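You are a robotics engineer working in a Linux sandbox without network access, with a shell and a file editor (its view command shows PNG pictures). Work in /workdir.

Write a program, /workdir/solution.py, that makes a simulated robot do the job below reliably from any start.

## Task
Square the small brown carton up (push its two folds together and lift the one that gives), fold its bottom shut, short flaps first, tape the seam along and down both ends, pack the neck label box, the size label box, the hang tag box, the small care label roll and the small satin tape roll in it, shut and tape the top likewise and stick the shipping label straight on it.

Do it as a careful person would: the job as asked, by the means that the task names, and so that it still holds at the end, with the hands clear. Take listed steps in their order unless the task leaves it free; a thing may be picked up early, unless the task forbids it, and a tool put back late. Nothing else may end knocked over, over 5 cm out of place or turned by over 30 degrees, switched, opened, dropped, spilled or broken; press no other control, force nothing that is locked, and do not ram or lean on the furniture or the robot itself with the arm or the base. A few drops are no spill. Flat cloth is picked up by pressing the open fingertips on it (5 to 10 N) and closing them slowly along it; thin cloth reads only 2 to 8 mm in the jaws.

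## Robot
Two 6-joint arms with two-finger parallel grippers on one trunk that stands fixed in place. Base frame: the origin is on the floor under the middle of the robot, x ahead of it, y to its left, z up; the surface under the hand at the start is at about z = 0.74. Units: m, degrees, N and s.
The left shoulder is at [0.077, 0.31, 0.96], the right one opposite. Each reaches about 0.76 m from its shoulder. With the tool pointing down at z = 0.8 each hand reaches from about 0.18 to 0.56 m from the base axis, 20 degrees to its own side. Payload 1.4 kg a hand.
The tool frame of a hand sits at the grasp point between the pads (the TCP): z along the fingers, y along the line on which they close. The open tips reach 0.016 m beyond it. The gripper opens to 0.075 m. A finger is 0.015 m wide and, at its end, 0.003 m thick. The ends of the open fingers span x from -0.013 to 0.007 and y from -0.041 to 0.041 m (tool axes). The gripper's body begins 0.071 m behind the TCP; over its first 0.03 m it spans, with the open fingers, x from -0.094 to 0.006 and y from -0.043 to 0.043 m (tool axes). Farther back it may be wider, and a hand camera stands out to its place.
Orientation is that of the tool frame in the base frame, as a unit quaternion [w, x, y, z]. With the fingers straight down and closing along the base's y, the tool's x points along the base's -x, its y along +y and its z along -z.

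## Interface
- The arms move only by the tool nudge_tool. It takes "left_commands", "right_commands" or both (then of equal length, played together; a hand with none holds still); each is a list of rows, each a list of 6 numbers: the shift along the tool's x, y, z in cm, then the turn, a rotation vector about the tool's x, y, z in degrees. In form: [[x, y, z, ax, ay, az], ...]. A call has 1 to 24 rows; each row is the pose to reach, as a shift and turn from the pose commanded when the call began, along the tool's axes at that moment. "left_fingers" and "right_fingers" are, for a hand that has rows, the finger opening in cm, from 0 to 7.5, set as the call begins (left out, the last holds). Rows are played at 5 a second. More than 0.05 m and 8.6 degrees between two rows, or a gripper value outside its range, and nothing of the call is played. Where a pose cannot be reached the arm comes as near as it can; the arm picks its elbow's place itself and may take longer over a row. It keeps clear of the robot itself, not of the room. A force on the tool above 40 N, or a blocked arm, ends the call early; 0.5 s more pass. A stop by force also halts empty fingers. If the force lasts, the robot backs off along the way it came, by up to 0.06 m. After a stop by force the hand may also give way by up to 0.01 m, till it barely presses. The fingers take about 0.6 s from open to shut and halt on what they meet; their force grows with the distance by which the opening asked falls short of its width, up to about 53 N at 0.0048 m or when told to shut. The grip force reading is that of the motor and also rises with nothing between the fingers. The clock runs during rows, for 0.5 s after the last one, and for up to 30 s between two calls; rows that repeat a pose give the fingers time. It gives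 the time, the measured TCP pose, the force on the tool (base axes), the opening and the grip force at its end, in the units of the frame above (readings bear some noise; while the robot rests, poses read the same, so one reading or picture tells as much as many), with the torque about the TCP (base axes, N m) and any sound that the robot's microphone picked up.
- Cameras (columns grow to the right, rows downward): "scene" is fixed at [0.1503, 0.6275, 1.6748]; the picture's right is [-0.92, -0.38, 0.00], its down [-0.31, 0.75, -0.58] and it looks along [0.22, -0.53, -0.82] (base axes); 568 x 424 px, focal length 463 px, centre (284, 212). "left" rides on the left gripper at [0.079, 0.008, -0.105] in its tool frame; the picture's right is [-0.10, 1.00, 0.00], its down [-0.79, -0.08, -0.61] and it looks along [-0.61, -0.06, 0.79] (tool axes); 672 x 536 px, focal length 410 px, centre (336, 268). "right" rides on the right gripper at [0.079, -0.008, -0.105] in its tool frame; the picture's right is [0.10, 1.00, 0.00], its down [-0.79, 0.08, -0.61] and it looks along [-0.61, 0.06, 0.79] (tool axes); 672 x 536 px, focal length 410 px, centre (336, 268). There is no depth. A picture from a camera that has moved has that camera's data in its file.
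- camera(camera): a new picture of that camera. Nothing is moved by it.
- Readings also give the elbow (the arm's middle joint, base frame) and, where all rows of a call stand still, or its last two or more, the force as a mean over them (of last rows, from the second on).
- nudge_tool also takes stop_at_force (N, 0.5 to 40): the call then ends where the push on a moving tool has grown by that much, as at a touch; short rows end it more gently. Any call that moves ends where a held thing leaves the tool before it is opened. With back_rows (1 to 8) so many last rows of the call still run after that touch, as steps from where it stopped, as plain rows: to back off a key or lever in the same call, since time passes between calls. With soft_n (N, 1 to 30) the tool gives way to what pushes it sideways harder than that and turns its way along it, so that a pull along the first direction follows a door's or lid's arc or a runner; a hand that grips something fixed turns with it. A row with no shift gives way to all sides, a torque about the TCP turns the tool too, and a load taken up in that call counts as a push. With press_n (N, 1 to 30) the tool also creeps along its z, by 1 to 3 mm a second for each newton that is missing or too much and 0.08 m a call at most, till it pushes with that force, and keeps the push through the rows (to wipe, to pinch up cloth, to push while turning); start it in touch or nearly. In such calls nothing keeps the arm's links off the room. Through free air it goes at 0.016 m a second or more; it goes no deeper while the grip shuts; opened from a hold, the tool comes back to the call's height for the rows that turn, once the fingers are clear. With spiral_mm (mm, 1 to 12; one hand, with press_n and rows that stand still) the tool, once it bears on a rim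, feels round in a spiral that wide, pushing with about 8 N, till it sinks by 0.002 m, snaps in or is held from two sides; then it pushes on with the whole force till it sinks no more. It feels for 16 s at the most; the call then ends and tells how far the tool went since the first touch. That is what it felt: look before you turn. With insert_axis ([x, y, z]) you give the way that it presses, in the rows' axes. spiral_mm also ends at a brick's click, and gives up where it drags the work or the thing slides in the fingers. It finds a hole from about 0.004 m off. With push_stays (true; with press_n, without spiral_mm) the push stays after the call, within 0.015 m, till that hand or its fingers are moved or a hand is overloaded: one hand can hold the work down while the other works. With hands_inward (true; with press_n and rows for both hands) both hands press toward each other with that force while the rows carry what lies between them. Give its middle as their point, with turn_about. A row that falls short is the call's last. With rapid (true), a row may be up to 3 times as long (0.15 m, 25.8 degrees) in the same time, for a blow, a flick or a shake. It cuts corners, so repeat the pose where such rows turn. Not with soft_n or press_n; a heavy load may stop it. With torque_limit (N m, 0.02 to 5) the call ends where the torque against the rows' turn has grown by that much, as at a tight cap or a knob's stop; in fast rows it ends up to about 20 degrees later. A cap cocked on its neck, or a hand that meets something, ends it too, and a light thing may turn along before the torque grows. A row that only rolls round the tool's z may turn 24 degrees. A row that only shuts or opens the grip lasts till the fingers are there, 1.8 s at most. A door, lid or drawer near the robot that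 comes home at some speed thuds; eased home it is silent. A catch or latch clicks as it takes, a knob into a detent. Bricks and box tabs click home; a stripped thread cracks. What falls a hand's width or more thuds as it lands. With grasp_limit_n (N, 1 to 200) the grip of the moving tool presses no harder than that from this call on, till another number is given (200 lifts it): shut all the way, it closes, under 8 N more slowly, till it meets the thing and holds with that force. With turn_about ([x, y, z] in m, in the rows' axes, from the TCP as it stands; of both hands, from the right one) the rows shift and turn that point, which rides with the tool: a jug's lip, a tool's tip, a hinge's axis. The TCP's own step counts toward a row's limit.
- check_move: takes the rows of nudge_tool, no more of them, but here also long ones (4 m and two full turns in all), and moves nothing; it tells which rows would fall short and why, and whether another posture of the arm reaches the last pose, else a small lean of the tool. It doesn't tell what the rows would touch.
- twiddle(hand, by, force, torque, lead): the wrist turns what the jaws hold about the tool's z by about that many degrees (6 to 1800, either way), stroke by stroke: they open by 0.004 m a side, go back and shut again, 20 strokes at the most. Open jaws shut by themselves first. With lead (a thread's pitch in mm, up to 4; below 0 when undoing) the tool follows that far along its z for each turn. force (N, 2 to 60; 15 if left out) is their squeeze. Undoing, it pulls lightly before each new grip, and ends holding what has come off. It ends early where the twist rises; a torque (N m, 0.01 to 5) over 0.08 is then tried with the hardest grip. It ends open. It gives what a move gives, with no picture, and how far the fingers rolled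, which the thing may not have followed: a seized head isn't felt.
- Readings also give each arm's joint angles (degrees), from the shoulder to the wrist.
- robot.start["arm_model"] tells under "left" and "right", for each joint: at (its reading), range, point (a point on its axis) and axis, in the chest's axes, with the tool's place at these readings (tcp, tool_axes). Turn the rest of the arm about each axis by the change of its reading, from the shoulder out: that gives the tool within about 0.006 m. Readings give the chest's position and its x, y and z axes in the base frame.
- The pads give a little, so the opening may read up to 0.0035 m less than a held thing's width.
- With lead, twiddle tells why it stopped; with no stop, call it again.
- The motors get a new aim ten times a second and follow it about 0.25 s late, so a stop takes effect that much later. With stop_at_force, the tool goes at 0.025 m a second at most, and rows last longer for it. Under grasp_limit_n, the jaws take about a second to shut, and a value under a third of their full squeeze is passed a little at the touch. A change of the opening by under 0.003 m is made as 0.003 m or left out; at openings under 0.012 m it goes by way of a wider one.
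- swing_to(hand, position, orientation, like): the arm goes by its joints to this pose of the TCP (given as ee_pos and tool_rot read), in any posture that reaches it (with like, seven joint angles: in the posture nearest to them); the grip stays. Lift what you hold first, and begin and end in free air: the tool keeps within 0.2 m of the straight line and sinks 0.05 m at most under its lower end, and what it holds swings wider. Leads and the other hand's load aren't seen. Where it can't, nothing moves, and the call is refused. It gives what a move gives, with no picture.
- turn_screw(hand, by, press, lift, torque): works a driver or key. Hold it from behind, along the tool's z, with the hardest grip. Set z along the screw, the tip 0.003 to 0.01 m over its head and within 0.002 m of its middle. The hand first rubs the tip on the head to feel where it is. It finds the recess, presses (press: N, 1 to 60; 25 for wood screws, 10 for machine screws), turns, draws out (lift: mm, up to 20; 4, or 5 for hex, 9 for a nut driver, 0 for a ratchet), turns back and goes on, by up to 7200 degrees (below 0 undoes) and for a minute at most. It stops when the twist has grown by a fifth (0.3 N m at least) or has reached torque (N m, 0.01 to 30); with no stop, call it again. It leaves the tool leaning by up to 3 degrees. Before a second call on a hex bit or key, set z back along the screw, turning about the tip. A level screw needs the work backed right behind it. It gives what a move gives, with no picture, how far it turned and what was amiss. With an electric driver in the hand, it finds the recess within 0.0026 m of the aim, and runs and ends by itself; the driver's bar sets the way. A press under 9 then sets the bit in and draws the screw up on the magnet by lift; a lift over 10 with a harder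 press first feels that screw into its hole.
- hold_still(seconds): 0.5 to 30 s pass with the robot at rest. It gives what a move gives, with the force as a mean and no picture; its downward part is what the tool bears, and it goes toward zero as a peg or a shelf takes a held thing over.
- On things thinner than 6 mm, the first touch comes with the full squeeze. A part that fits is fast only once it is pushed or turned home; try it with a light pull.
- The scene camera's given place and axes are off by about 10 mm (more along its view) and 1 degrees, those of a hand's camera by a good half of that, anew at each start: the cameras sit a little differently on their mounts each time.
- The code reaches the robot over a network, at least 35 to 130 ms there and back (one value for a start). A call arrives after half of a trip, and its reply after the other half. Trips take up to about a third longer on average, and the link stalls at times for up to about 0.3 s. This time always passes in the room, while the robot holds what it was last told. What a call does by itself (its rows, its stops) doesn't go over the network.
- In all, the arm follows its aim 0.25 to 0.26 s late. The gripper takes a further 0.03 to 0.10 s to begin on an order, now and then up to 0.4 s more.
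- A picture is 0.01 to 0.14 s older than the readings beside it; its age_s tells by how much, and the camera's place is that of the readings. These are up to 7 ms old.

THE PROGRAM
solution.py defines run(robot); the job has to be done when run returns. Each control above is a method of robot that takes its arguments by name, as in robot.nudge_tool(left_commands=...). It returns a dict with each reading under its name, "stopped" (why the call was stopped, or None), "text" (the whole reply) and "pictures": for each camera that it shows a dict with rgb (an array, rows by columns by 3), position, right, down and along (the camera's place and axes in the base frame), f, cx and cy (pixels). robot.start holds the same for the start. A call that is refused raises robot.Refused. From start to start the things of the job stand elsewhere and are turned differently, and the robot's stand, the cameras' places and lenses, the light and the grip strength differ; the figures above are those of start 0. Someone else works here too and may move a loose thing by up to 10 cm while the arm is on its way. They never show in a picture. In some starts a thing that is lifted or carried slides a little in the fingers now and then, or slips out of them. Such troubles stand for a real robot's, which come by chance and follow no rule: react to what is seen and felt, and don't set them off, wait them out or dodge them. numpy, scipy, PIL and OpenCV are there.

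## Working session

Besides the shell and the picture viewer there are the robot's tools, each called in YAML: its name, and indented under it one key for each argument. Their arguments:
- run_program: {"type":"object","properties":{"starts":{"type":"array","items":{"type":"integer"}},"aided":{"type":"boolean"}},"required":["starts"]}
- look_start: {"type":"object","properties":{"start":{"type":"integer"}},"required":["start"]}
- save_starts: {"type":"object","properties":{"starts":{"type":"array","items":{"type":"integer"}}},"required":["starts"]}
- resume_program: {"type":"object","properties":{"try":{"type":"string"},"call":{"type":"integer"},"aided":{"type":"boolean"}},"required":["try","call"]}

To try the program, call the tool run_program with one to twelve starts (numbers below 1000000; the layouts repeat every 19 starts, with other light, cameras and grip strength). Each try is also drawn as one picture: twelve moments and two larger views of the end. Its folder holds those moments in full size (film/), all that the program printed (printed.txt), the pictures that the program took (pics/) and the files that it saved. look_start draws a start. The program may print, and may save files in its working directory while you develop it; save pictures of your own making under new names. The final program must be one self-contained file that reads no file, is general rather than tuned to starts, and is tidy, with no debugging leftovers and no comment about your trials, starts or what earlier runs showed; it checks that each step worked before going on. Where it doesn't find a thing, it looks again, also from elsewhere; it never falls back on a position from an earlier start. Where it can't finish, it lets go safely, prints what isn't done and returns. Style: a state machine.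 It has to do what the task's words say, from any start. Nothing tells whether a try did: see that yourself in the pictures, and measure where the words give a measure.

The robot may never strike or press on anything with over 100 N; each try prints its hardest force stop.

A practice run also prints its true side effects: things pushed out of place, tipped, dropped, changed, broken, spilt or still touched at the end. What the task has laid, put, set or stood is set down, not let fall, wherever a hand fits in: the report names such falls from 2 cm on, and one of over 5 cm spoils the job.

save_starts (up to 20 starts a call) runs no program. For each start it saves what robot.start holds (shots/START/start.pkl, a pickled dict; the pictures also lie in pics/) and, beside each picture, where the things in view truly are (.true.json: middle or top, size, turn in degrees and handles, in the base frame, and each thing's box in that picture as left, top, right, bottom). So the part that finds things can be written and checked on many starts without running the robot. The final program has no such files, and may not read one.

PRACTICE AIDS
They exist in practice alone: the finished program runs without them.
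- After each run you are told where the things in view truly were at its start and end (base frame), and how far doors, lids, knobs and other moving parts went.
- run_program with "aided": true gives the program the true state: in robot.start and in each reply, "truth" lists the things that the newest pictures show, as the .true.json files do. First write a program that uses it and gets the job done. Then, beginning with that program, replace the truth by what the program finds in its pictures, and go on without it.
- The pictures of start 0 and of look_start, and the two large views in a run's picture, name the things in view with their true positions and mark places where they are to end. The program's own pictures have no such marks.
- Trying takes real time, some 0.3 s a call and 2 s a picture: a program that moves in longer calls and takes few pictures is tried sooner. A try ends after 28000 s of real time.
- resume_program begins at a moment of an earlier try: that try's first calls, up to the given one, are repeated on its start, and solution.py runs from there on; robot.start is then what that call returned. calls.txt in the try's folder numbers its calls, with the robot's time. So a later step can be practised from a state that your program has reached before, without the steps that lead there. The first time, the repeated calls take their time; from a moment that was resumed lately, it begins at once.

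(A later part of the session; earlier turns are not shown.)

```bash
cd /workdir && cat src/k_job.py
```

```text
# ------------------------------------------------------------------------------------------------ the job

def require(condition, trouble):
    if not condition:
        raise Setback(trouble)


def near(thing, other, distance, angle):
    return math.dist(thing.place[:2], other.place[:2]) < distance and abs(wrap(thing.yaw - other.yaw)) < angle


class Job:
    """The state machine. A state is a method that does one step and returns the next state."""
    SETBACKS, VISITS = 5, 30
    STEPS = ('carton squared up', 'bottom shut and taped', 'goods packed', 'top shut and taped', 'label stuck on',
             'tape gun put back')

    def __init__(self, robot):
        self.rig, self.scene = Rig(robot), Scene()
        self.eyes, self.layout = Eyes(self.rig, self.scene), None
        self.arms = self.left, self.right = self.rig.arms
        self.state, self.done = self.survey, set()
        self.setbacks, self.visits = collections.Counter(), collections.Counter()
        self.unpacked, self.gun_home, self.taken_at = [good.name for good in GOODS], None, {}

    def run(self):
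        while self.state:
            self.step()
        missing = [step for step in self.STEPS if step not in self.done]
        print('Not done: ' + '; '.join(missing) if missing else 'The job is done.')

    def step(self):
        name = self.state.__name__
        key = name, len(self.done), len(self.unpacked)
        self.visits[key] += 1
        try:
            require(self.visits[key] <= self.VISITS, 'no headway')
            self.state = self.state()
        except Setback as setback:
            print(f'{name}: {setback}')
            self.setbacks[key] += 1
            self.let_go()
            self.state = self.after_setback(name) if self.setbacks[key] <= self.SETBACKS else self.after_failure(name)

    def after_setback(self, name):
        """Most states look first and can simply be tried again; the others go by way of one that does."""
        detours = {self.review_tube: ('square_up', 'stand_up'), self.review_station: ('bring_to_station',),
                   self.review_flaps: ('fold_short_flaps', 'fold_far_flap', 'fold_near_flap', 'tape', 'check_tape'),
                   self.review_turn: ('turn_over', 'pack'), self.check_label: ('stick_label',)}
        return next((review for review, names in detours.items() if name in names), self.state)

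    def after_failure(self, name):
        if name == 'withdraw':
            return None
        return self.return_gun if self.gun_home and name != 'return_gun' else self.withdraw

    @property
    def carton(self):
        return self.scene['carton']

    @property
    def station(self):
        return self.layout.bottom if self.carton.stance == 'inverted' else self.layout.top

    # Moves that several states use.

    def play(self, *motions, **options):
        self.rig.play(*motions, **options)

    def move(self, goals, grip=None, past=(), rest=0):
        self.rig.travel(goals, self.scene.boxes(*past), grip, rest=rest)

    def lift(self, *arms, height=0.04):
        """Takes the push off and draws the hands up, and back if they cannot go straight up."""
        def way_out(arm):
            T = arm.goal
            ends = [shifted(raised(T, height * up), -T[:3, 2] * height * (1 - up)) for up in (1, 0.5, 0)]
            return next((end for end in ends if arm.room(end) > 2), ends[-1])

        self.play(*(arm.to(way_out(arm), push=[ZERO]) for arm in arms))

    def take(self, arm, T, width, held, load=None, limit=200):
        """Goes down from the hover, grips, lifts and makes sure that the thing has come along."""
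        self.play(arm.to(raised(T, 0.025), T))
        self.play(arm.stay(5, grip=0.0), grasp_limit_n=limit)
        require(abs(arm.width - width) < 0.007, 'the fingers did not close on the thing')
        arm.held, arm.load, self.taken_at[arm] = held, load, T
        self.play(arm.to(raised(T, 0.05)))
        require(abs(arm.width - width) < 0.007, 'the thing slipped out')

    def release(self, arm, opening):
        arm.load = None
        self.play(arm.stay(1))
        self.play(arm.stay(3, grip=min(opening, OPEN)), grasp_limit_n=200)
        arm.held = None

    def put(self, arm, T, past=()):
        """Sets what the hand holds down on the table."""
        width = arm.width
        self.move({arm: raised(T, 0.05)}, past=past)
        require(abs(arm.width - width) < 0.007, 'the thing slipped out')
        self.play(arm.to(raised(T, 0.002), step=0.012))
        self.release(arm, width + 0.024)
        self.lift(arm, height=0.055)

    def let_go(self):
        for arm in self.arms:
            with contextlib.suppress(Setback):
                if arm.held is not None and arm.width > 0.01:
                    self.put(arm, self.taken_at[arm])
            arm.held = arm.load = None
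        with contextlib.suppress(Setback):
            self.play(*(arm.stay(3, [ZERO], min(OPEN, arm.width + 0.015)) for arm in self.arms), grasp_limit_n=200)
        for arm in self.arms:
            with contextlib.suppress(Setback):
                for _ in range(4):
                    self.lift(arm)
                    if box_gaps(*arm.balls(arm.aim), self.scene.boxes() or FIXTURES).min() > 0.005:
                        break

    def pick(self, grasp):
        """Takes a good after a last look at it, and gives its place."""
        arm, good = grasp.arm, grasp.good
        other, hover = self.rig.other(arm), raised(grasp.pose(grasp.aligned(good)), HOVER)
        self.move({arm: hover, other: other.rest}, grasp.opening, rest=2)
        glimpsed = self.eyes.glance(good, arm)
        seen = glimpsed or self.eyes.look(good, [arm])
        require(near(seen, good, 0.03, 15), f'the {good.name} is not where it was')
        if not glimpsed:
            self.move({arm: hover}, grasp.opening)
        good = grasp.aligned(seen)
        T = grasp.pose(good)
        self.take(arm, T, good.size[1], good.balls(T), limit=15)
        return good

    def relocate(self, grasp, place):
        good = self.pick(grasp)
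        self.put(grasp.arm, grasp.pose(place), [good])
        if not self.eyes.glance(self.scene.note(place), grasp.arm):
            self.eyes.look(place, [grasp.arm])

    # The states.

    def survey(self):
        for arm in self.arms:
            self.rig.synchronise(arm, 0.005)
        table = self.eyes.survey()
        self.layout = Layout(self.rig, self.scene, table)
        return self.clear_space

    def clear_space(self):
        """Moves the goods out of the room that the carton and the hands need."""
        packing = replace(self.layout.spit, stance='upright')
        stowage = Stowage(self.layout, self.unpacked, packing, self.layout.keep_out(self.carton))
        for good in stowage.misplaced():
            if relocation := stowage.relocation(good):
                self.relocate(*relocation)
                return self.clear_space
            print(f'there is no better place for the {good.name} yet')
        return self.drag_blank

    def drag_blank(self):
        """Slides the flat carton to its station under the fingertips of both hands."""
        blank = self.eyes.look(self.carton, self.arms)
        if near(blank, self.layout.blank, 0.018, 6):
            return self.square_up
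        route = [blank, *self.layout.route(blank)]
        ways = {arm: self.layout.dragging(arm, route) for arm in self.arms}
        self.move({arm: raised(way[0], 0.04) for arm, way in ways.items()}, 0.0)
        self.play(*(arm.to(way[0]) for arm, way in ways.items()))
        self.play(*(arm.stay(2, -4 * EZ) for arm in self.arms))
        strides = {arm: np.diff(np.array(way)[:, :3, 3], axis=0) for arm, way in ways.items()}
        self.scene.note(route[-1])
        self.play(*(arm.along(way[1:], [2.8 * d / max(np.linalg.norm(d), 0.004) - 4 * EZ for d in strides[arm]])
                    for arm, way in ways.items()))
        self.lift(*self.arms)
        return self.drag_blank

    def square_up(self):
        """Pushes the two folds together and lifts the right one, well past square since the card springs back."""
        tube, left, right = self.carton, self.left, self.right
        inward = {arm: tube.toward(-EY * arm.side) for arm in self.arms}
        guides = {left: fence_pose, right: arc_pose}
        beside = {arm: shifted(guides[arm](tube, 2), -0.011 * inward[arm] - 0.001 * EZ) for arm in self.arms}
        self.move({arm: raised(T, 0.04) for arm, T in beside.items()}, 0.0)
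        self.play(*(arm.to(T, step=0.012) for arm, T in beside.items()))
        self.play(*(arm.stay(2, -3.5 * EZ) for arm in self.arms))
        floor = {arm: np.clip(arm.lag[2], -0.004, 0.004) for arm in self.arms}

        def guided(arm, wall):
            return raised(guides[arm](tube, wall), floor[arm])

        def squeeze(arm, wall):
            return inward[arm] * np.interp(wall, (8, 14, 25, 50, 100), (25, 20, 8, 3, 2)) - EZ * (arm is left)

        self.play(*(arm.to(guided(arm, tube.wall), step=0.004, push=[2 * inward[arm]]) for arm in self.arms))
        self.play(*(arm.stay(8, squeeze(arm, tube.wall)) for arm in self.arms))
        stages = [tube.wall] + [wall for wall in (8, 14, 25, 50, OVERBEND) if wall > tube.wall + 1]
        for start, end in zip(stages, stages[1:]):
            walls = steps(start, end, 1.5 if end < 15 else 3)
            self.play(*(arm.along([guided(arm, wall) for wall in walls], [squeeze(arm, wall) for wall in walls])
                        for arm in self.arms))
            require(right.lag @ inward[right] < 0.03, 'the fingertips slid off the fold')
        self.scene.note(replace(tube, wall=SPRUNG))
        self.rig.wait(1)
        self.play(right.along([guided(right, wall) for wall in steps(OVERBEND, 40, 4)], ZERO))
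        self.play(*(arm.to(shifted(arm.goal, 0.04 * EZ - 0.05 * inward[arm]), push=[ZERO]) for arm in self.arms))
        return self.review_tube

    def review_tube(self):
        """Sees how far the tube has got: still flat, open, or standing."""
        stood = stood_up(self.layout.blank)
        lying = self.carton if self.carton.stance == 'lying' else replace(self.layout.blank, wall=SPRUNG)
        tube = self.eyes.look(self.carton, self.arms, [stood, replace(lying, wall=8.0), lying], wall=12)
        if tube.stance != 'lying':
            return self.bring_to_station
        if tube.wall > 38:
            return self.stand_up
        if tube.wall < 6:
            self.scene.note(replace(tube, wall=2.0))
            return self.drag_blank
        return self.square_up

    def stand_up(self):
        """Pinches the upper bottom flap and swings the tube up to stand on its top flaps."""
        right, stood = self.right, stood_up(self.layout.blank)
        entry, swing = self.layout.righting(self.carton, stood)
        self.move({self.left: self.left.rest, right: entry[0]}, 0.06)
        self.play(right.to(*entry[1:], step=0.02))
        self.play(right.along(padded(line(entry[-1], swing[0], 0.012), 6), grip=0.0))
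        require(right.width > 0.001, 'the fingers missed the flap')
        self.scene.note(stood)
        self.play(right.to(*swing[1:-1], step=0.018))
        self.play(right.to(swing[-1], step=0.01))
        self.play(right.stay(3, grip=0.04))
        self.play(right.to(shifted(swing[-1], EZ * 0.01 - swing[-1][:3, 2] * 0.04)))
        return self.review_tube

    def bring_to_station(self):
        """Carries the carton by its short flaps to where it is shut, and sets its corners square."""
        carton, station = self.carton, self.station
        if near(carton, station, 0.02, 6) and abs(carton.wall - 90) < 6:
            self.done.add('carton squared up')
            return self.park_gun
        lift, pull = (0.012, 2 * EZ) if carton.stance == 'upright' else (0.006, ZERO)
        self.move({arm: pinch_pose(arm, carton, HOVER) for arm in self.arms}, 0.04)
        self.play(*(arm.to(pinch_pose(arm, carton)) for arm in self.arms))
        self.play(*(arm.stay(4, grip=0.0) for arm in self.arms))
        require(min(arm.width for arm in self.arms) > 0.001, 'the fingers missed a flap')
        self.play(*(arm.to(pinch_pose(arm, carton, lift), step=0.006, push=pull) for arm in self.arms))
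        stops = [replace(station, wall=91.0)]
        if carton.wall < 80:
            stops.insert(0, sheared(stood_up(self.layout.blank)))
        for stop in stops:
            route = passing(self.carton, stop)
            self.scene.note(stop)
            self.play(*(arm.along([pinch_pose(arm, each, lift) for each in route]) for arm in self.arms))
            if stop is not stops[-1]:
                self.rig.wait(7)
        self.play(*(arm.to(pinch_pose(arm, self.carton), step=0.006, push=ZERO) for arm in self.arms))
        self.play(*(arm.stay(3, grip=0.04) for arm in self.arms))
        self.lift(*self.arms, height=HOVER)
        return self.review_station

    def review_station(self):
        self.eyes.look(self.carton, self.arms, wall=6)
        return self.bring_to_station

    def swing_gun(self, place):
        """Turns the gun on the table by its handle."""
        right = self.right
        gun = self.eyes.look(self.scene['tape gun'], [right])
        self.gun_home = self.gun_home or gun
        if near(gun, place, 0.02, 8):
            return True
        self.move({right: raised(gun.frame @ TURNING_GRIP, 0.06)}, 0.05)
        start, end = gun.frame @ TURNING_GRIP, place.frame @ TURNING_GRIP
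        self.play(right.to(start))
        self.play(right.stay(4, grip=0.0))
        require(abs(right.width - HANDLE) < 0.005, 'the fingers missed the handle')
        self.scene.note(place)
        self.play(right.to(raised(start, 0.02), raised(end, 0.02), end, step=0.012))
        self.play(right.stay(3, grip=0.05))
        self.lift(right, height=0.06)
        return False

    def park_gun(self):
        return self.fold_short_flaps if self.swing_gun(self.layout.parked) else self.park_gun

    def begin_fold(self, arm, fold):
        """Brings the slant of the fingers up to a flap from its outside; gives the flap's angle."""
        angle = min(getattr(self.carton, fold.flap), 40)
        T = fold.pose(self.carton, angle)
        outside = shifted(T, self.carton.toward(FLAPS[fold.flap] * 0.016))
        self.move({arm: raised(outside, 0.018)}, 0.0)
        self.play(arm.to(outside, T, step=0.009, push=[ZERO]))
        return angle

    def press(self, arm, fold, *angles):
        for start, end in zip(angles, angles[1:]):
            if end > start:
                self.play(fold.press(arm, self.carton, start, end))
                require(abs(arm.lag[2]) < 0.02, f'the {fold.flap} flap did not fold')

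    def fold_short_flaps(self):
        """Creases the right flap well past shut, then folds the left one and holds both down with one hand."""
        left, right = self.left, self.right
        self.move({left: left.rest})
        carton, past_shut = self.carton, 112 if self.carton.stance == 'inverted' else 105
        self.press(right, RIGHT_FOLD, self.begin_fold(right, RIGHT_FOLD), 60, past_shut)
        self.rig.wait(3)
        self.play(right.along([RIGHT_FOLD.pose(carton, angle) for angle in steps(past_shut, 40, 12)], [ZERO]))
        carton = self.eyes.look(replace(carton, right=64.0), [left], wall=3, right=8, far=5, near=3)
        require(carton.right > 50, 'the right flap sprang back')
        self.press(right, LEFT_FOLD, self.begin_fold(right, LEFT_FOLD), 60, 98)
        self.play(right.to(BRIDGE.pose(carton, 100), step=0.01, push=BRIDGE.push(carton, 100)))
        self.scene.note(replace(carton, right=92.0, left=92.0))
        return self.fold_far_flap

    def fold_far_flap(self):
        """Folds the far flap over the short ones; the right hand leaves them and pins it."""
        left, right, carton = self.left, self.right, self.carton
        start = self.begin_fold(left, FAR_FOLD)
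        self.press(left, FAR_FOLD, start, max(start, 25), 50)
        if right.push.any():
            T = raised(right.goal, 0.06)
            self.play(right.to(T, shifted(T, carton.toward((-0.02, -0.04, 0.05))), step=0.02, push=[ZERO]))
        self.press(left, FAR_FOLD, 50, 70, 93)
        self.scene.note(replace(carton, far=90.0, right=90.0, left=90.0))
        self.move({right: raised(pin_pose(carton), 0.025)}, 0.0)
        self.play(right.to(pin_pose(carton), step=0.008))
        self.play(right.stay(2, -8 * EZ))
        self.lift(left)
        return self.fold_near_flap

    def fold_near_flap(self):
        """Folds the near flap and keeps both shut with the left hand, across the seam."""
        left, right = self.left, self.right
        carton = self.eyes.look(self.carton, [left], far=8)
        require(carton.far > SHUT, 'the far flap sprang up')
        self.press(left, NEAR_FOLD, self.begin_fold(left, NEAR_FOLD), 46, 90)
        self.play(left.stay(3, -13 * EZ), right.to(raised(right.goal, 0.04), push=[ZERO]))
        carton = self.eyes.look(carton.shut(), [right], near=8, far=8)
        require(min(carton.near, carton.far) > SHUT, 'the long flaps sprang up')
        self.scene.note(carton.shut())
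        return self.tape

    def review_flaps(self):
        """Sees which flaps are still open after a setback."""
        carton = self.carton
        states = [replace(carton, near=near_angle, far=far_angle, right=short, left=short)
                  for near_angle, far_angle, short in ((0, 0, 0), (0, 0, 60), (0, 45, 85), (45, 45, 85), (90, 90, 90))]
        carton = self.eyes.look(carton, self.arms, states, near=12, far=12)
        if min(carton.near, carton.far) > SHUT:
            self.scene.note(carton.shut())
            return self.tape
        return self.fold_far_flap if carton.far > 25 else self.fold_short_flaps

    def tape(self):
        """Rolls one strip up the right end, along the seam and down the left end."""
        left, right, carton = self.left, self.right, self.carton
        gun = self.eyes.look(self.scene['tape gun'], [right])
        T = gun.frame @ TAPING_GRIP
        self.move({right: raised(T, 0.06)}, 0.05)
        self.take(right, T, HANDLE, GUN_BALLS, GUN_LOAD)
        self.move({right: taping_pose(carton, *TAPE_START[0, :3])}, past=[gun])
        if not left.push.any():
            self.pin(self.layout.anchor(carton), [gun])
        self.catch_tape()
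        for part in (TAPE_RISE[:3], TAPE_RISE[2:]):
            self.play(rolling(right, carton, part, 0.012))
        self.lift(left, height=0.02)
        self.pin(self.layout.anchor(carton), [gun])
        for part in (TAPE_FALL[:4], TAPE_FALL[3:8], TAPE_FALL[7:]):
            self.play(rolling(right, carton, part, 0.007))
        unbroken = 'snap' not in self.rig.sounds
        self.play(rolling(right, carton, TAPE_CUT, 0.007))
        self.lift(left, height=0.02)
        self.move({left: left.rest}, past=[gun])
        self.put(right, T, [gun])
        require(unbroken, 'the tape broke on the way')
        return self.check_tape

    def catch_tape(self):
        """Presses the roller on the right end and rolls it a little, harder each time, till the tape is heard."""
        way = TAPE_START
        self.rig.sounds.clear()
        for harder in (1.0, 1.2, 1.4):
            catch = TAPE_CATCH * (1, 1, 1, harder, 1)
            self.play(rolling(self.right, self.carton, [*way, catch[0]], 0.012))
            self.play(rolling(self.right, self.carton, catch, 0.003))
            if 'rip' in self.rig.sounds:
                return
            way = [catch[-1], *TAPE_START[1:]]
        print('the tape was not heard to catch')

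    def pin(self, T, past):
        self.move({self.left: raised(T, 0.02)}, 0.0, past)
        self.play(self.left.to(T, step=0.008))
        self.play(self.left.stay(2, ANCHOR_PUSH))

    def seam_taped(self, carton, arm):
        """Whether the half of the seam on the arm's side is taped; None if it cannot be seen."""
        ends = sorted((0, arm.side * LENGTH / 2))
        seam = lattice([block((-0.008, ends[0], LID), (0.008, ends[1], LID), carton.frame)], 0.008)
        return self.eyes.taped(seam, carton.toward(EX * 0.048), EZ, arm)

    def end_taped(self, carton, arm):
        end = arm.side * (LENGTH / 2 + CARD)
        tail = lattice([block((-0.008, end, LID - 0.028), (0.008, end, LID - 0.008), carton.frame)], 0.005)
        return self.eyes.taped(tail, carton.toward(EX * 0.048), carton.toward(EY * arm.side), arm)

    def check_tape(self):
        carton = self.eyes.look(self.carton, self.arms)
        for arm, taped in itertools.product(self.arms, (self.seam_taped, self.end_taped)):
            require(taped(carton, arm) is not False, f'tape is missing toward the {arm.name} end')
        self.done.add('bottom shut and taped' if carton.stance == 'inverted' else 'top shut and taped')
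        return self.turn_over if carton.stance == 'inverted' else self.stick_label

    def slide(self, station):
        """Slides and turns the shut carton between both hands."""
        carton = self.carton
        force = 2.5 if carton.stance == 'inverted' else 4.0
        route = passing(carton, station, turn=4.5)

        def squeeze(arm, each):
            return each.toward(unit(EX - EY)) * force * arm.side

        self.move({arm: cage_pose(arm, carton, 0.015, 0.04) for arm in self.arms}, 0.05)
        self.play(*(arm.to(cage_pose(arm, carton, 0.015), cage_pose(arm, carton), step=0.012) for arm in self.arms))
        self.play(*(arm.stay(2, squeeze(arm, carton)) for arm in self.arms))
        self.scene.note(station)
        self.play(*(arm.along([cage_pose(arm, each) for each in route], [squeeze(arm, each) for each in route])
                    for arm in self.arms))
        self.play(*(arm.to(cage_pose(arm, station, 0.015), cage_pose(arm, station, 0.015, 0.04), push=[ZERO])
                    for arm in self.arms))
        return self.eyes.look(station, self.arms)

    def turn_over(self):
        """Lifts the carton between both hands, rolls it half a turn and sets it on its taped bottom."""
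        carton = self.carton
        if not near(carton, self.layout.spit, 0.02, 8):
            self.slide(carton.placed(self.layout.spit.place))
            return self.turn_over

        def through(stages, **options):
            ways = {arm: [spit_pose(arm, carton, *stage) for stage in stages] for arm in self.arms}
            self.play(*(arm.along(way, **options) for arm, way in ways.items()))

        self.move({arm: spit_pose(arm, carton, SPIT_GRIP, 0, 0.02) for arm in self.arms}, 0.0)
        through([(SPIT_GRIP, 0, out) for out in steps(0.02, 0, 0.007)])
        self.play(*(arm.stay(3, carton.toward(-13 * EY * arm.side)) for arm in self.arms))
        through([(height, 0) for height in steps(SPIT_GRIP, SPIT_CLEAR, 0.012)])
        self.scene.note(carton.turned_over())
        through([(SPIT_CLEAR, roll) for roll in steps(0, SPIT_ROLL, 6.9)])
        through([(height, SPIT_ROLL) for height in steps(SPIT_CLEAR, SPIT_DOWN, 0.01)])
        through([(SPIT_DOWN + 0.005, SPIT_ROLL - 5, out) for out in steps(0, 0.025, 0.01)], push=[ZERO])
        return self.review_turn

    def review_turn(self):
        """Sees where the carton stands, and by the tape on its top whether it is still bottom up."""
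        carton = self.eyes.look(self.carton, self.arms)
        if len(self.unpacked) == len(GOODS):
            upright = carton.stance == 'upright'
            inverted = carton.turned_over() if upright else carton
            if all(self.seam_taped(inverted, arm) is upright for arm in self.arms):
                self.scene.note(carton.turned_over())
        return self.pack if self.carton.stance == 'upright' else self.turn_over

    def pack(self):
        """Packs the next good; one that stands awkwardly is first put down somewhere handier."""
        if not self.unpacked:
            self.done.add('goods packed')
            return self.bring_to_station
        left, carton, good = self.left, self.carton, self.scene[self.unpacked[0]]
        stowage = Stowage(self.layout, self.unpacked, carton)
        grade, grasp = stowage.fetching(good, self.scene.boxes(good))
        if grade != stowage.DIRECT:
            relocation = stowage.relocation(good)
            require(relocation, f'the {good.name} is out of reach')
            self.relocate(*relocation)
            return self.pack
        good = self.pick(grasp)
        berthed = BERTHS[good.name].holding(good, carton)
        T, opening = grasp.pose(berthed), good.size[1] + 0.012
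        way = threaded(left, shifted(T, carton.toward((0, 0.006, 0.006))), opening, left.held, carton)
        self.move({left: way[-1]}, past=[good])
        require(abs(left.width - good.size[1]) < 0.007, 'the thing slipped out')
        self.play(left.along(way[::-1] + [raised(T, 0.003), T]))
        require(np.linalg.norm(left.lag) < 0.02, f'the {good.name} did not go in')
        require(abs(left.width - good.size[1]) < 0.007, 'the thing slipped out')
        self.release(left, opening)
        del self.scene[self.unpacked.pop(0)]
        self.play(left.along(way))
        return self.review_turn

    def stick_label(self):
        """Peels the label off its feeder, lays its free end on the far flap, lets go and presses it down."""
        left, right, carton = self.left, self.right, self.carton
        self.move({left: left.rest})
        label = self.eyes.look(self.scene['shipping label'], [right])
        slant = self.layout.label_slant(label, carton)
        before, pinch, *way_off = peeling_poses(label, slant)
        self.move({right: before}, 0.03)
        self.play(right.to(pinch, step=0.01))
        self.play(right.stay(4, grip=0.0))
        self.play(right.to(*way_off, step=0.01))
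        self.move({right: laying_pose(carton, slant, 0.04), left: raised(dab_pose(carton, 0.06), 0.06)}, 0.0, [label])
        self.play(right.to(laying_pose(carton, slant, -0.008), step=0.01))
        self.dab(0.035)
        self.play(right.stay(3, grip=0.015))
        T = shifted(laying_pose(carton, slant, 0), carton.toward((-0.012, -0.035, 0)))
        self.play(right.to(T, shifted(T, carton.toward((-0.045, -0.035, 0.04))), step=0.01))
        self.scene.note(stuck_label(carton))
        self.move({right: right.rest})
        for along, across in ((0, 0), (-0.036, 0.018), (-0.036, -0.018), (0.036, -0.018), (0.036, 0.018)):
            self.dab(along, across)
        self.lift(left)
        return self.check_label

    def dab(self, along, across=0.0):
        T = dab_pose(self.carton, along, across)
        self.play(self.left.to(raised(self.left.goal, 0.012), raised(T, 0.012), T, push=[ZERO]))
        self.play(self.left.stay(2, -5 * EZ))

    def check_label(self):
        """The label is on the carton, or else still on its feeder."""
        meant = self.scene.note(stuck_label(self.eyes.look(self.carton, [self.left])))
        label = self.eyes.sight(meant, [self.left])
        if not label:
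            label = self.eyes.sight(Label(*self.scene['label feeder'].place), [self.right])
            require(label, 'the label is neither on the carton nor on its feeder')
            return self.stick_label
        if near(label, meant, 0.03, 10):
            self.done.add('label stuck on')
        else:
            print('the label has stuck askew')
        return self.return_gun

    def return_gun(self):
        if not self.swing_gun(self.gun_home):
            return self.return_gun
        self.done.add('tape gun put back')
        return self.withdraw

    def withdraw(self):
        self.move({arm: arm.rest for arm in self.arms})


def run(robot):
    Job(robot).run()
```

```bash
cd /workdir && cat src/b_arm.py src/c_planning.py
```

```text
# -------------------------------------------------------------------------------------------------- arms

JOINT_LOW = vec(-148, -88, 2, -88, 2, -118)
JOINT_HIGH = vec(173, 118, 175, 88, 178, 118)
STIFFNESS = vec(80, 80, 80, 10, 10, 10)
SHOULDER_OUT, UPPER_ARM, FOREARM, WRIST_LINK, HAND_LENGTH, HAND_OFFSET = 0.02, 0.264, 0.2522, 0.0726, 0.16774, 0.04397
ELBOW_BEND = 13.77
LEAST_BEND = 18  # with a straighter elbow the joints' friction reads as a great force on the tool
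OPEN = 0.075
TRUNK = [block((-0.167, -0.45, 0.79), (0.167, 0.45, 0.86)), block((-0.07, -0.025, 0.85), (-0.02, 0.025, 1.55)),
         *(block((0.015, y - 0.045, 0.85), (0.105, y + 0.045, 0.98)) for y in (0.3, -0.3))]
LEAN_ANGLES = np.repeat((1, 2, 3, 4.5, 6, 8, 10, 12), len(SPHERE))
LEANS = turned(np.tile(SPHERE, (8, 1)) * LEAN_ANGLES[:, None])


@dataclass
class Motion:
    """What one arm does in a call: joint rows, the wrench it exerts in each, and a finger opening."""
    arm: 'Arm'
    rows: list
    push: object = None
    grip: float = None


class Arm:
    """Kinematics, calibration and command state of one arm.

    The joints are soft springs with dry friction, so each command leads its aim by the friction and by
    the deflection that the wanted push and the load will cause.
    """

    def __init__(self, name):
        self.name = name
        self.side = 1 if name == 'left' else -1
        self.root = vec(0.06, 0.3 * self.side, 0.96)
        self.offset, self.base, self.mount, self.calibrated = np.zeros(6), np.eye(4), np.eye(4), False
        self.lens, self.focal = np.eye(4), 1.0
        self.q, self.width = np.zeros(6), OPEN
        self.command, self.aim, self.heading, self.push = np.eye(4), np.zeros(6), np.zeros(6), np.zeros(6)
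        self.load, self.held, self.wariness = None, None, 0.0

    def chain(self, Q):
        """Uncalibrated tool axes, tool point, joint points and link directions for many postures."""
        q = np.atleast_2d(Q)
        out = np.stack([cos(q[:, 0]), -self.side * sin(q[:, 0]), 0 * q[:, 0]], 1)
        across = np.stack([-out[:, 1], out[:, 0], out[:, 2]], 1)

        def tilted(angle):
            return out * sin(angle)[:, None] + EZ * cos(angle)[:, None]

        pitch = q[:, 1:4].sum(1)
        shoulder = self.root + SHOULDER_OUT * out
        elbow = shoulder + UPPER_ARM * tilted(q[:, 1])
        knuckle = elbow + FOREARM * tilted(q[:, 1] + q[:, 2] - ELBOW_BEND)
        ahead, below = tilted(pitch), tilted(pitch + 90)
        wrist = knuckle + WRIST_LINK * ahead
        swing, roll = self.side * (q[:, 4:5] - 90), -self.side * q[:, 5:6]
        z = ahead * cos(swing) + across * sin(swing)
        x = below * cos(roll) + np.cross(z, below) * sin(roll)
        R = np.stack([x, np.cross(z, x), z], 2)
        return R, wrist + HAND_LENGTH * z + HAND_OFFSET * x, (shoulder, elbow, knuckle, wrist), (across, below)

    def nominal(self, q):
        R, p = self.chain(q)[:2]
        return pose(R[0], p[0])

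    def tool(self, q):
        return self.base @ self.nominal(q + self.offset)

    @property
    def goal(self):
        return self.tool(self.aim)

    @property
    def actual(self):
        return self.tool(self.q)

    @property
    def lag(self):
        """How far the fingertips are from where they are meant to be."""
        return apply(self.actual, FINGERTIP) - apply(self.goal, FINGERTIP)

    @property
    def rest(self):
        return pose(down(0, 20), (0.3, 0.42 * self.side, 1.0))

    def bearing(self, point):
        return azimuth(point[:2] - self.root[:2])

    def solve(self, R, p):
        """Joint angles for many tool poses, and the room left to the nearest joint limit."""
        R, p = self.base[:3, :3].T @ R, apply(inverse(self.base), p)
        wrist = p - HAND_LENGTH * R[..., 2] - HAND_OFFSET * R[..., 0] - self.root
        x, z = np.broadcast_to(R[..., 0], wrist.shape), np.broadcast_to(R[..., 2], wrist.shape)
        yaw = np.arctan2(wrist[..., 1], wrist[..., 0])
        c, s = np.cos(yaw), np.sin(yaw)
        swing = np.arcsin(np.clip(z[..., 1] * c - z[..., 0] * s, -1, 1))
        pitch = np.arctan2(z[..., 0] * c + z[..., 1] * s, z[..., 2]) % (2 * math.pi)
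        far = np.hypot(wrist[..., 0], wrist[..., 1]) - SHOULDER_OUT - WRIST_LINK * np.sin(pitch)
        high = wrist[..., 2] - WRIST_LINK * np.cos(pitch)
        fold = (far ** 2 + high ** 2 - UPPER_ARM ** 2 - FOREARM ** 2) / (2 * UPPER_ARM * FOREARM)
        bend = np.arccos(np.clip(fold, -1, 1))
        lift = np.arctan2(far, high) - np.arctan2(FOREARM * np.sin(bend), UPPER_ARM + FOREARM * np.cos(bend))
        below = np.stack([c * np.cos(pitch), s * np.cos(pitch), -np.sin(pitch)], -1)
        roll = np.arctan2((x * np.cross(z, below)).sum(-1), (x * below).sum(-1))
        elbow = bend + rad(ELBOW_BEND)
        q = deg(np.stack([-self.side * yaw, lift, elbow, pitch - lift - elbow, math.pi / 2 + self.side * swing,
                          -self.side * roll], -1)) - self.offset
        return q, np.minimum(np.minimum(q - JOINT_LOW, JOINT_HIGH - q).min(-1), deg(bend) - LEAST_BEND)

    def postures(self, poses):
        T = np.reshape(poses, (-1, 4, 4))
        return self.solve(T[:, :3, :3], T[:, :3, 3])

    def room(self, poses):
        return self.postures(poses)[1].min()

    def joints(self, poses):
        """Joint angles for poses; one just out of reach is leant about its fingertips as little as will do."""
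        def solved(R, p):
            Q, room = self.solve(R, p)
            return Q, np.minimum(room, self.own_gap(Q) / 0.002 - 2)

        T = np.reshape(poses, (-1, 4, 4))
        Q, room = solved(T[:, :3, :3], T[:, :3, 3])
        for k in np.flatnonzero(room < 2):
            R = LEANS @ T[k, :3, :3]
            options, rooms = solved(R, apply(T[k], FINGERTIP) - R @ FINGERTIP)
            best = np.argmax(np.minimum(rooms, 2.5) - LEAN_ANGLES / 20 + rooms / 1000)
            if rooms[best] < -2:
                raise Setback(f'the {self.name} hand cannot reach a pose')
            Q[k] = options[best]
        return Q

    def lead(self, q, heading, push):
        """The joint angles to command so that the arm comes to rest at q while it exerts the push."""
        R, p, points, (across, below) = self.chain(q + self.offset)
        (shoulder, elbow, knuckle, wrist), z = (point[0] for point in points), R[0, :, 2]
        pivots = np.array([self.root, shoulder, elbow, knuckle, wrist, wrist])
        spins = np.array([-self.side * EZ, *[across[0]] * 3, -self.side * below[0], -self.side * z])
        force, moment = push[:3], push[3:]
        if self.load is not None:
            weight = EZ * 9.81 * self.load[0]
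            force, moment = force + weight, moment + np.cross(R[0] @ self.load[1], weight)
        torque = (spins * (np.cross(p[0] - pivots, force) + moment)).sum(1)
        masses = vec(1.47, 0.98, 0.47, 0.4, 0.6) * 9.81
        centres = np.array([(shoulder + elbow) / 2, (elbow + knuckle) / 2, (knuckle + wrist) / 2,
                            wrist + 0.03 * z, wrist + 0.09 * z])
        out = np.cross(across[0], EZ)
        on_shoulder = abs(masses @ (centres - shoulder) @ out)
        on_knuckle = abs(masses[2:] @ (centres[2:] - knuckle) @ out)
        friction = vec(0.48, 0.38 + 0.11 * on_shoulder, 1.02, 0.72 + 0.26 * on_knuckle, 0.92, 0.76)
        return np.clip(q + friction * heading + deg(torque / STIFFNESS), JOINT_LOW + 0.2, JOINT_HIGH - 0.2)

    def along(self, poses, push=None, grip=None):
        """A row for each pose. A single push is reached by the last row; a list gives one for each row."""
        return Motion(self, list(self.joints(poses)), push, grip)

    def to(self, *poses, step=0.015, push=None, grip=None):
        ends = [self.goal, *poses]
        return self.along([T for A, B in zip(ends, ends[1:]) for T in line(A, B, step)], push, grip)

    def stay(self, rows=3, push=None, grip=None):
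        return Motion(self, [self.aim] * rows, push, grip)

    def cover(self, Q, width=None, *loads):
        """Centres and radii of balls over the hand, its loads and the links of the uncalibrated arm."""
        R, p, (shoulder, elbow, knuckle, wrist), (across, below) = self.chain(Q)
        hand = hand_balls(round(self.width if width is None else width, 3))
        hand = np.vstack([hand, *(load for load in loads if load is not None)])
        back = np.cross(unit(knuckle - elbow), across)
        links = [(wrist - below * t, 0.032) for t in (0.045, 0.075)] + [((knuckle + wrist) / 2 - 0.038 * below, 0.033)]
        links += [(knuckle + across * t, 0.042) for t in (-0.012, 0.012)]
        links += [(elbow + (knuckle - elbow) * t + back * (0.04 - 0.018 * t), 0.041) for t in np.linspace(0, 0.85, 6)]
        links += [(shoulder + (elbow - shoulder) * t, 0.045) for t in (0.45, 0.65, 0.85, 1)]
        centres = np.concatenate([np.einsum('nij,kj->nki', R, hand[:, :3]) + p[:, None],
                                  np.stack([centre for centre, _ in links], 1)], 1)
        return centres, np.r_[hand[:, 3], [radius for _, radius in links]]

    def balls(self, Q, width=None, held=None):
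        centres, radii = self.cover(np.atleast_2d(Q) + self.offset, width, self.held, held)
        return apply(self.base, centres), radii

    def own_gap(self, Q, width=None):
        """The gap from the hand to the trunk and to its own upper arm, as the robot's controller reckons it."""
        centres, radii = self.cover(Q, width)
        shoulder, elbow = self.chain(Q)[2][:2]
        own = np.stack([shoulder + (elbow - shoulder) * t for t in np.linspace(0, 0.5, 6)]
                       + [0 * shoulder + self.root - EZ * depth for depth in (0.04, 0.08)], 1)
        hand = len(hand_balls(0.0)) + 2
        return np.minimum(ball_gaps(centres[:, :hand], radii[:hand], own, vec(*[0.049] * 6, 0.069, 0.069)),
                          box_gaps(centres, radii, TRUNK).min(1)) - self.wariness


@functools.lru_cache(None)
def hand_balls(width):
    """Balls (x, y, z, radius) over the gripper in the tool frame."""
    finger = ((1.5, 1.5, 13, 4.5), (0, 2.5, 5, 6), (-1, 3.5, -5, 7), (-13, 3.5, -5, 7), (-3, 6, -20, 9),
              (-24, 6, -20, 9), (-6, 10, -36, 12), (-36, 10, -36, 12), (-8, 14, -53, 14), (-36, 14, -53, 14),
              (-62, 14, -55, 14), (-84, 14, -58, 13))
    balls = [(x, side * (width * 500 + y), z, r) for x, y, z, r in finger for side in (1, -1)]
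    balls += [(x, y, -77, 15) for x in (-83, -58, -32, -7) for y in (-32, -11, 11, 32)]
    balls += [(-44, 0, z, 31) for z in (-112, -135, -158, -180)]
    balls += [(x, 0, -125, 11) for x in (0, 20, 40, 60)] + [(83, 0, -122, 21)]
    return np.array(balls) / 1000


# ---------------------------------------------------------------------------------------- moving in free air

FIXTURES = [block((-0.2, -0.9, 0.64), (1.1, 0.9, TABLE)), *TRUNK]
JOINT_REACH = rad(vec(0.45, 0.45, 0.35, 0.25, 0.22, 0.1))


class Body:
    """An arm in some postures: where it truly is, and where the robot's controller reckons it to be.

    The controller knows nothing of the calibration, and goes by the commands, which lead by the pushes.
    """

    def __init__(self, arm, Q, width=None, held=None, pushes=None):
        Q = np.atleast_2d(Q)
        self.arm, self.width, self.true = arm, width, arm.balls(Q, width, held)
        self.commands = Q if pushes is None else np.array([arm.lead(q, 0, push) for q, push in zip(Q, pushes)])
        self.reckoned = arm.cover(self.commands, width)

    def gap_to(self, other):
        return np.minimum(ball_gaps(*self.true, *other.true), ball_gaps(*self.reckoned, *other.reckoned))

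    def gaps(self, boxes, other):
        return np.c_[box_gaps(*self.true, boxes), self.arm.own_gap(self.commands, self.width), self.gap_to(other)]


def at_rest(arm):
    return Body(arm, arm.aim, pushes=[arm.push])


@dataclass
class Reach:
    """Some poses that an arm must take in a step, and the gap that it should then keep to things."""
    arm: Arm
    poses: list
    width: float = 0.0
    held: object = None
    gap: float = 0.015

    def clearance(self, boxes):
        Q = self.arm.postures(self.poses)[0]
        return min(box_gaps(*self.arm.balls(Q, self.width, self.held), TRUNK + boxes).min() / self.gap,
                   self.arm.own_gap(Q, self.width).min() / 0.012)

    def ease(self, boxes):
        """1 if the arm has room to spare in its joints and to the boxes, below 0 if it cannot take the poses."""
        room = self.arm.room(self.poses) / 6
        return room if room < 0 else min(1.0, room, self.clearance(boxes))

    def points(self):
        centres, radii = self.arm.balls(self.arm.postures(self.poses)[0], self.width, self.held)
        return (centres[:, :, None] + radii[:, None, None] * SPHERE).reshape(-1, 3)


def easiest(options, merit, cost=lambda option: 0.0):
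    """The option whose merit, which is 1 at most, exceeds its cost by most; and that merit."""
    best, record = None, -np.inf
    for option in sorted(options, key=cost):
        if 1 - cost(option) <= record:
            break
        value = merit(option) - cost(option)
        if value > record:
            best, record = option, value
    return best, record + cost(best)


def finely(way, step=0.012):
    out = [way[0]]
    for a, b in zip(way, way[1:]):
        out += steps(a, b, np.abs(b - a).max() * step / (np.linalg.norm((b - a) * JOINT_REACH) + 1e-9) + 1e-9)
    return np.array(out)


class Planner:
    """Finds a way in joint space that keeps off the boxes and the other arm, by two random trees."""

    def __init__(self, arm, start, end, width, boxes, other):
        self.arm, self.start, self.end, self.width, self.boxes, self.other = arm, start, end, width, boxes, other
        self.end_gaps, self.end_centres = self.gaps(np.array([start, end]))
        self.random = np.random.default_rng(1)

    def gaps(self, Q):
        body = Body(self.arm, Q, self.width)
        return body.gaps(self.boxes, self.other), body.true[0]

    def free(self, a, b):
        """The full margin is asked for only as the way gets clear of its two ends."""
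        gaps, centres = self.gaps(finely([a, b]))
        away = np.linalg.norm(centres[:, None] - self.end_centres, axis=3).max(2)
        return np.all(gaps >= np.minimum(0.025, (self.end_gaps - 0.003 + 0.2 * away[:, :, None]).min(1)))

    def grow(self, tree, q, limit):
        nodes, parents = tree
        i = int(np.argmin(np.linalg.norm((np.array(nodes) - q) * JOINT_REACH, axis=1)))
        for _ in range(limit):
            length = np.linalg.norm((q - nodes[i]) * JOINT_REACH)
            new = q if length < 0.06 else nodes[i] + (q - nodes[i]) * 0.06 / length
            if not self.free(nodes[i], new):
                return False
            nodes.append(new)
            parents.append(i)
            i = len(nodes) - 1
            if new is q:
                break
        return True

    def way(self):
        if self.free(self.start, self.end):
            return [self.start, self.end]
        spread = vec(35, 45, 45, 50, 45, 60)
        low = np.maximum(JOINT_LOW + vec(3, 3, 26, 3, 3, 3), np.minimum(self.start, self.end) - spread)
        high = np.minimum(JOINT_HIGH - 3, np.maximum(self.start, self.end) + spread)
        trees = [([self.start], [-1]), ([self.end], [-1])]
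        for k in range(2000):
            one, other = trees[k % 2], trees[1 - k % 2]
            if self.grow(one, self.random.uniform(low, high), 2) and self.grow(other, one[0][-1], 99):
                return self.shortened(self.branch(trees[0])[::-1] + self.branch(trees[1])[1:])
        return None

    @staticmethod
    def branch(tree):
        i, out = len(tree[0]) - 1, []
        while i >= 0:
            out.append(tree[0][i])
            i = tree[1][i]
        return out

    def shortened(self, way):
        for _ in range(40):
            i, j = sorted(self.random.uniform(0, len(way) - 1, 2))
            if int(i) < int(j):
                a, b = (way[int(t)] + (way[int(t) + 1] - way[int(t)]) * (t % 1) for t in (i, j))
                if self.free(a, b):
                    way = way[:int(i) + 1] + [a, b] + way[int(j) + 1:]
        return way


def paced(arm, way, speed):
    """Joint rows along a way, as far apart as a row allows and slower at the end."""
    Q = finely(way, 0.004)
    R, p = arm.chain(Q)[:2]
    turns = deg(np.arccos(np.clip((np.einsum('nij,nij->n', R[1:], R[:-1]) - 1) / 2, -1, 1)))
    strides = np.max([np.linalg.norm(np.diff(p, axis=0), axis=1) / 0.042, turns / 7.6,
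                      np.abs(np.diff(Q, axis=0)).max(1) / 9], 0)
    t = np.r_[0, np.cumsum(strides + 1e-9)] / speed
    count = math.ceil(t[-1] + 0.6)
    times = np.minimum(np.arange(1, count + 1) / (count - 0.6), 1) * t[-1]
    return list(np.column_stack([np.interp(times, t, Q[:, j]) for j in range(6)]))


def padded(rows, count):
    return list(rows) + [rows[-1]] * (count - len(rows))
```

```bash
cd /workdir && cat dev/dry2.py | head -60; sed -n '/^class Label/,/^class Scene/p' src/e_models.py; sed -n '/^class Scene/,$p' src/e_models.py
```

```text
"""python dev/dry2.py FILE K : runs FILE on an ideal fake robot with the layout of start K (blank pictures unless rendered)."""
import sys,os,runpy,pickle,glob,json; sys.path.insert(0,'/workdir/build')
from program import *
def things(k):
    seen={}
    for f in glob.glob(f'/workdir/shots/{k}/pics/*.true.json'):
        d=json.load(open(f))
        for t in (d if isinstance(d,list) else d.get('things',d)): seen[t['name']]=t
    return seen
class Fake:
    class Refused(Exception): pass
    def __init__(s,k):
        st=pickle.load(open(f'/workdir/shots/{k}/start.pkl','rb')); s.t=0; s.truth=things(k); s.rig=None; s.arm={h:Arm(h) for h in ('left','right')}; s.calls=0
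        s.T={h:a.nominal(np.delete(np.array(st[h+'_joint angles']),2)) for h,a in s.arm.items()}; s.w=dict(left=.075,right=.075)
        s.lens={h:inverse(s.T[h])@camera_pose(st['pictures'][h]) for h in s.T}; s.start={**s.reply(),'pictures':st['pictures']}
    def reply(s):
        r=dict(time_s=round(s.t,1),stopped=None,text='',truth=list(s.truth.values())); s.calls+=1
        for h,a in s.arm.items(): r.update({h+'_joint angles':np.insert(a.postures(s.T[h])[0][0],2,0),h+'_grip_width':s.w[h]})
        return r
    def nudge_tool(s,**k):
        for h in s.T:
            if h+'_commands' in k: x=k[h+'_commands'][-1]; s.T[h]=s.T[h]@pose(turned(x[3:]),np.array(x[:3])/100); n=len(k[h+'_commands'])
            if h+'_fingers' in k: s.w[h]=k[h+'_fingers']/100
        s.t+=n*.2+.6; return s.reply()
    def swing_to(s,hand,position,orientation): s.T[hand]=pose(Rotation.from_quat(np.roll(orientation,-1)).as_matrix(),position); s.t+=1; return s.reply()
    def hold_still(s,seconds): s.t+=seconds; return s.reply()
    def camera(s,camera):
        T=s.T[camera]@s.lens[camera]; im=np.full((536,672,3),(120,140,165),'u1'); c=s.truth['small brown carton']
        im[silhouette([project(T,410.2,x) for x in Carton(*c['centre'][:2],c['yaw']+90).solids()])>0]=(150,120,85)
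        return dict(truth=list(s.truth.values()),pictures={camera:dict(rgb=im,right=T[:3,0],down=T[:3,1],along=T[:3,2],position=T[:3,3],f=410.2)})
if __name__=='__main__':
    f=os.path.abspath(sys.argv[1]); os.makedirs('/workdir/tmp/dry',exist_ok=True); os.chdir('/workdir/tmp/dry')
    R=Fake(int(sys.argv[2])); runpy.run_path(f)['run'](R); print('dry ok, t=',R.t,R.calls)
class Label(Thing):
    """The shipping label; x runs from the end that overhangs the feeder to the end that lies on it."""
    z: float = TABLE + 0.075
    name, colour = 'shipping label', Colour.WHITE

    @property
    def frame(self):
        return pose(rot_z(self.yaw), (self.x, self.y, self.z))

    def boxes(self):
        return [block((-0.0513, -0.033, 0), (0.0513, 0.033, 0), self.frame)]


@dataclass(frozen=True)
class Feeder(Thing):
    """What the label lies on; it has the label's place."""
    name, colour = 'label feeder', Colour.DARK

    def boxes(self):
        return [block((-0.027, -0.06, 0), (0.093, 0.06, 0.075), self.frame)]


@dataclass(frozen=True)
class Board(Thing):
    """The instruction board, which leans back along x from the middle of its foot."""
    name, colour, other_colours, period = 'board', Colour.WHITE, ~Colour.WHITE, 360

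    def marks(self):
        return [corners(self.slab(0.003))]

    def boxes(self):
        return [self.slab(0.15)]

    def turns(self, point):
        return azimuth(point) + np.arange(-40, 41, 20)

    def slab(self, thickness):
        return block((0, -0.213, 0), (thickness, 0.213, 0.341), self.frame @ pose(rot(EY, 29.7), ZERO))


class Scene(dict):
class Scene(dict):
    """The things on the table by name, as they were last seen or left."""

    def note(self, thing):
        self[thing.name] = thing
        return thing

    def others(self, *things):
        return [other for other in self.values() if all(other.name != thing.name for thing in things)]

    def boxes(self, *without):
        return [box for other in self.others(*without) for box in other.boxes()]
```

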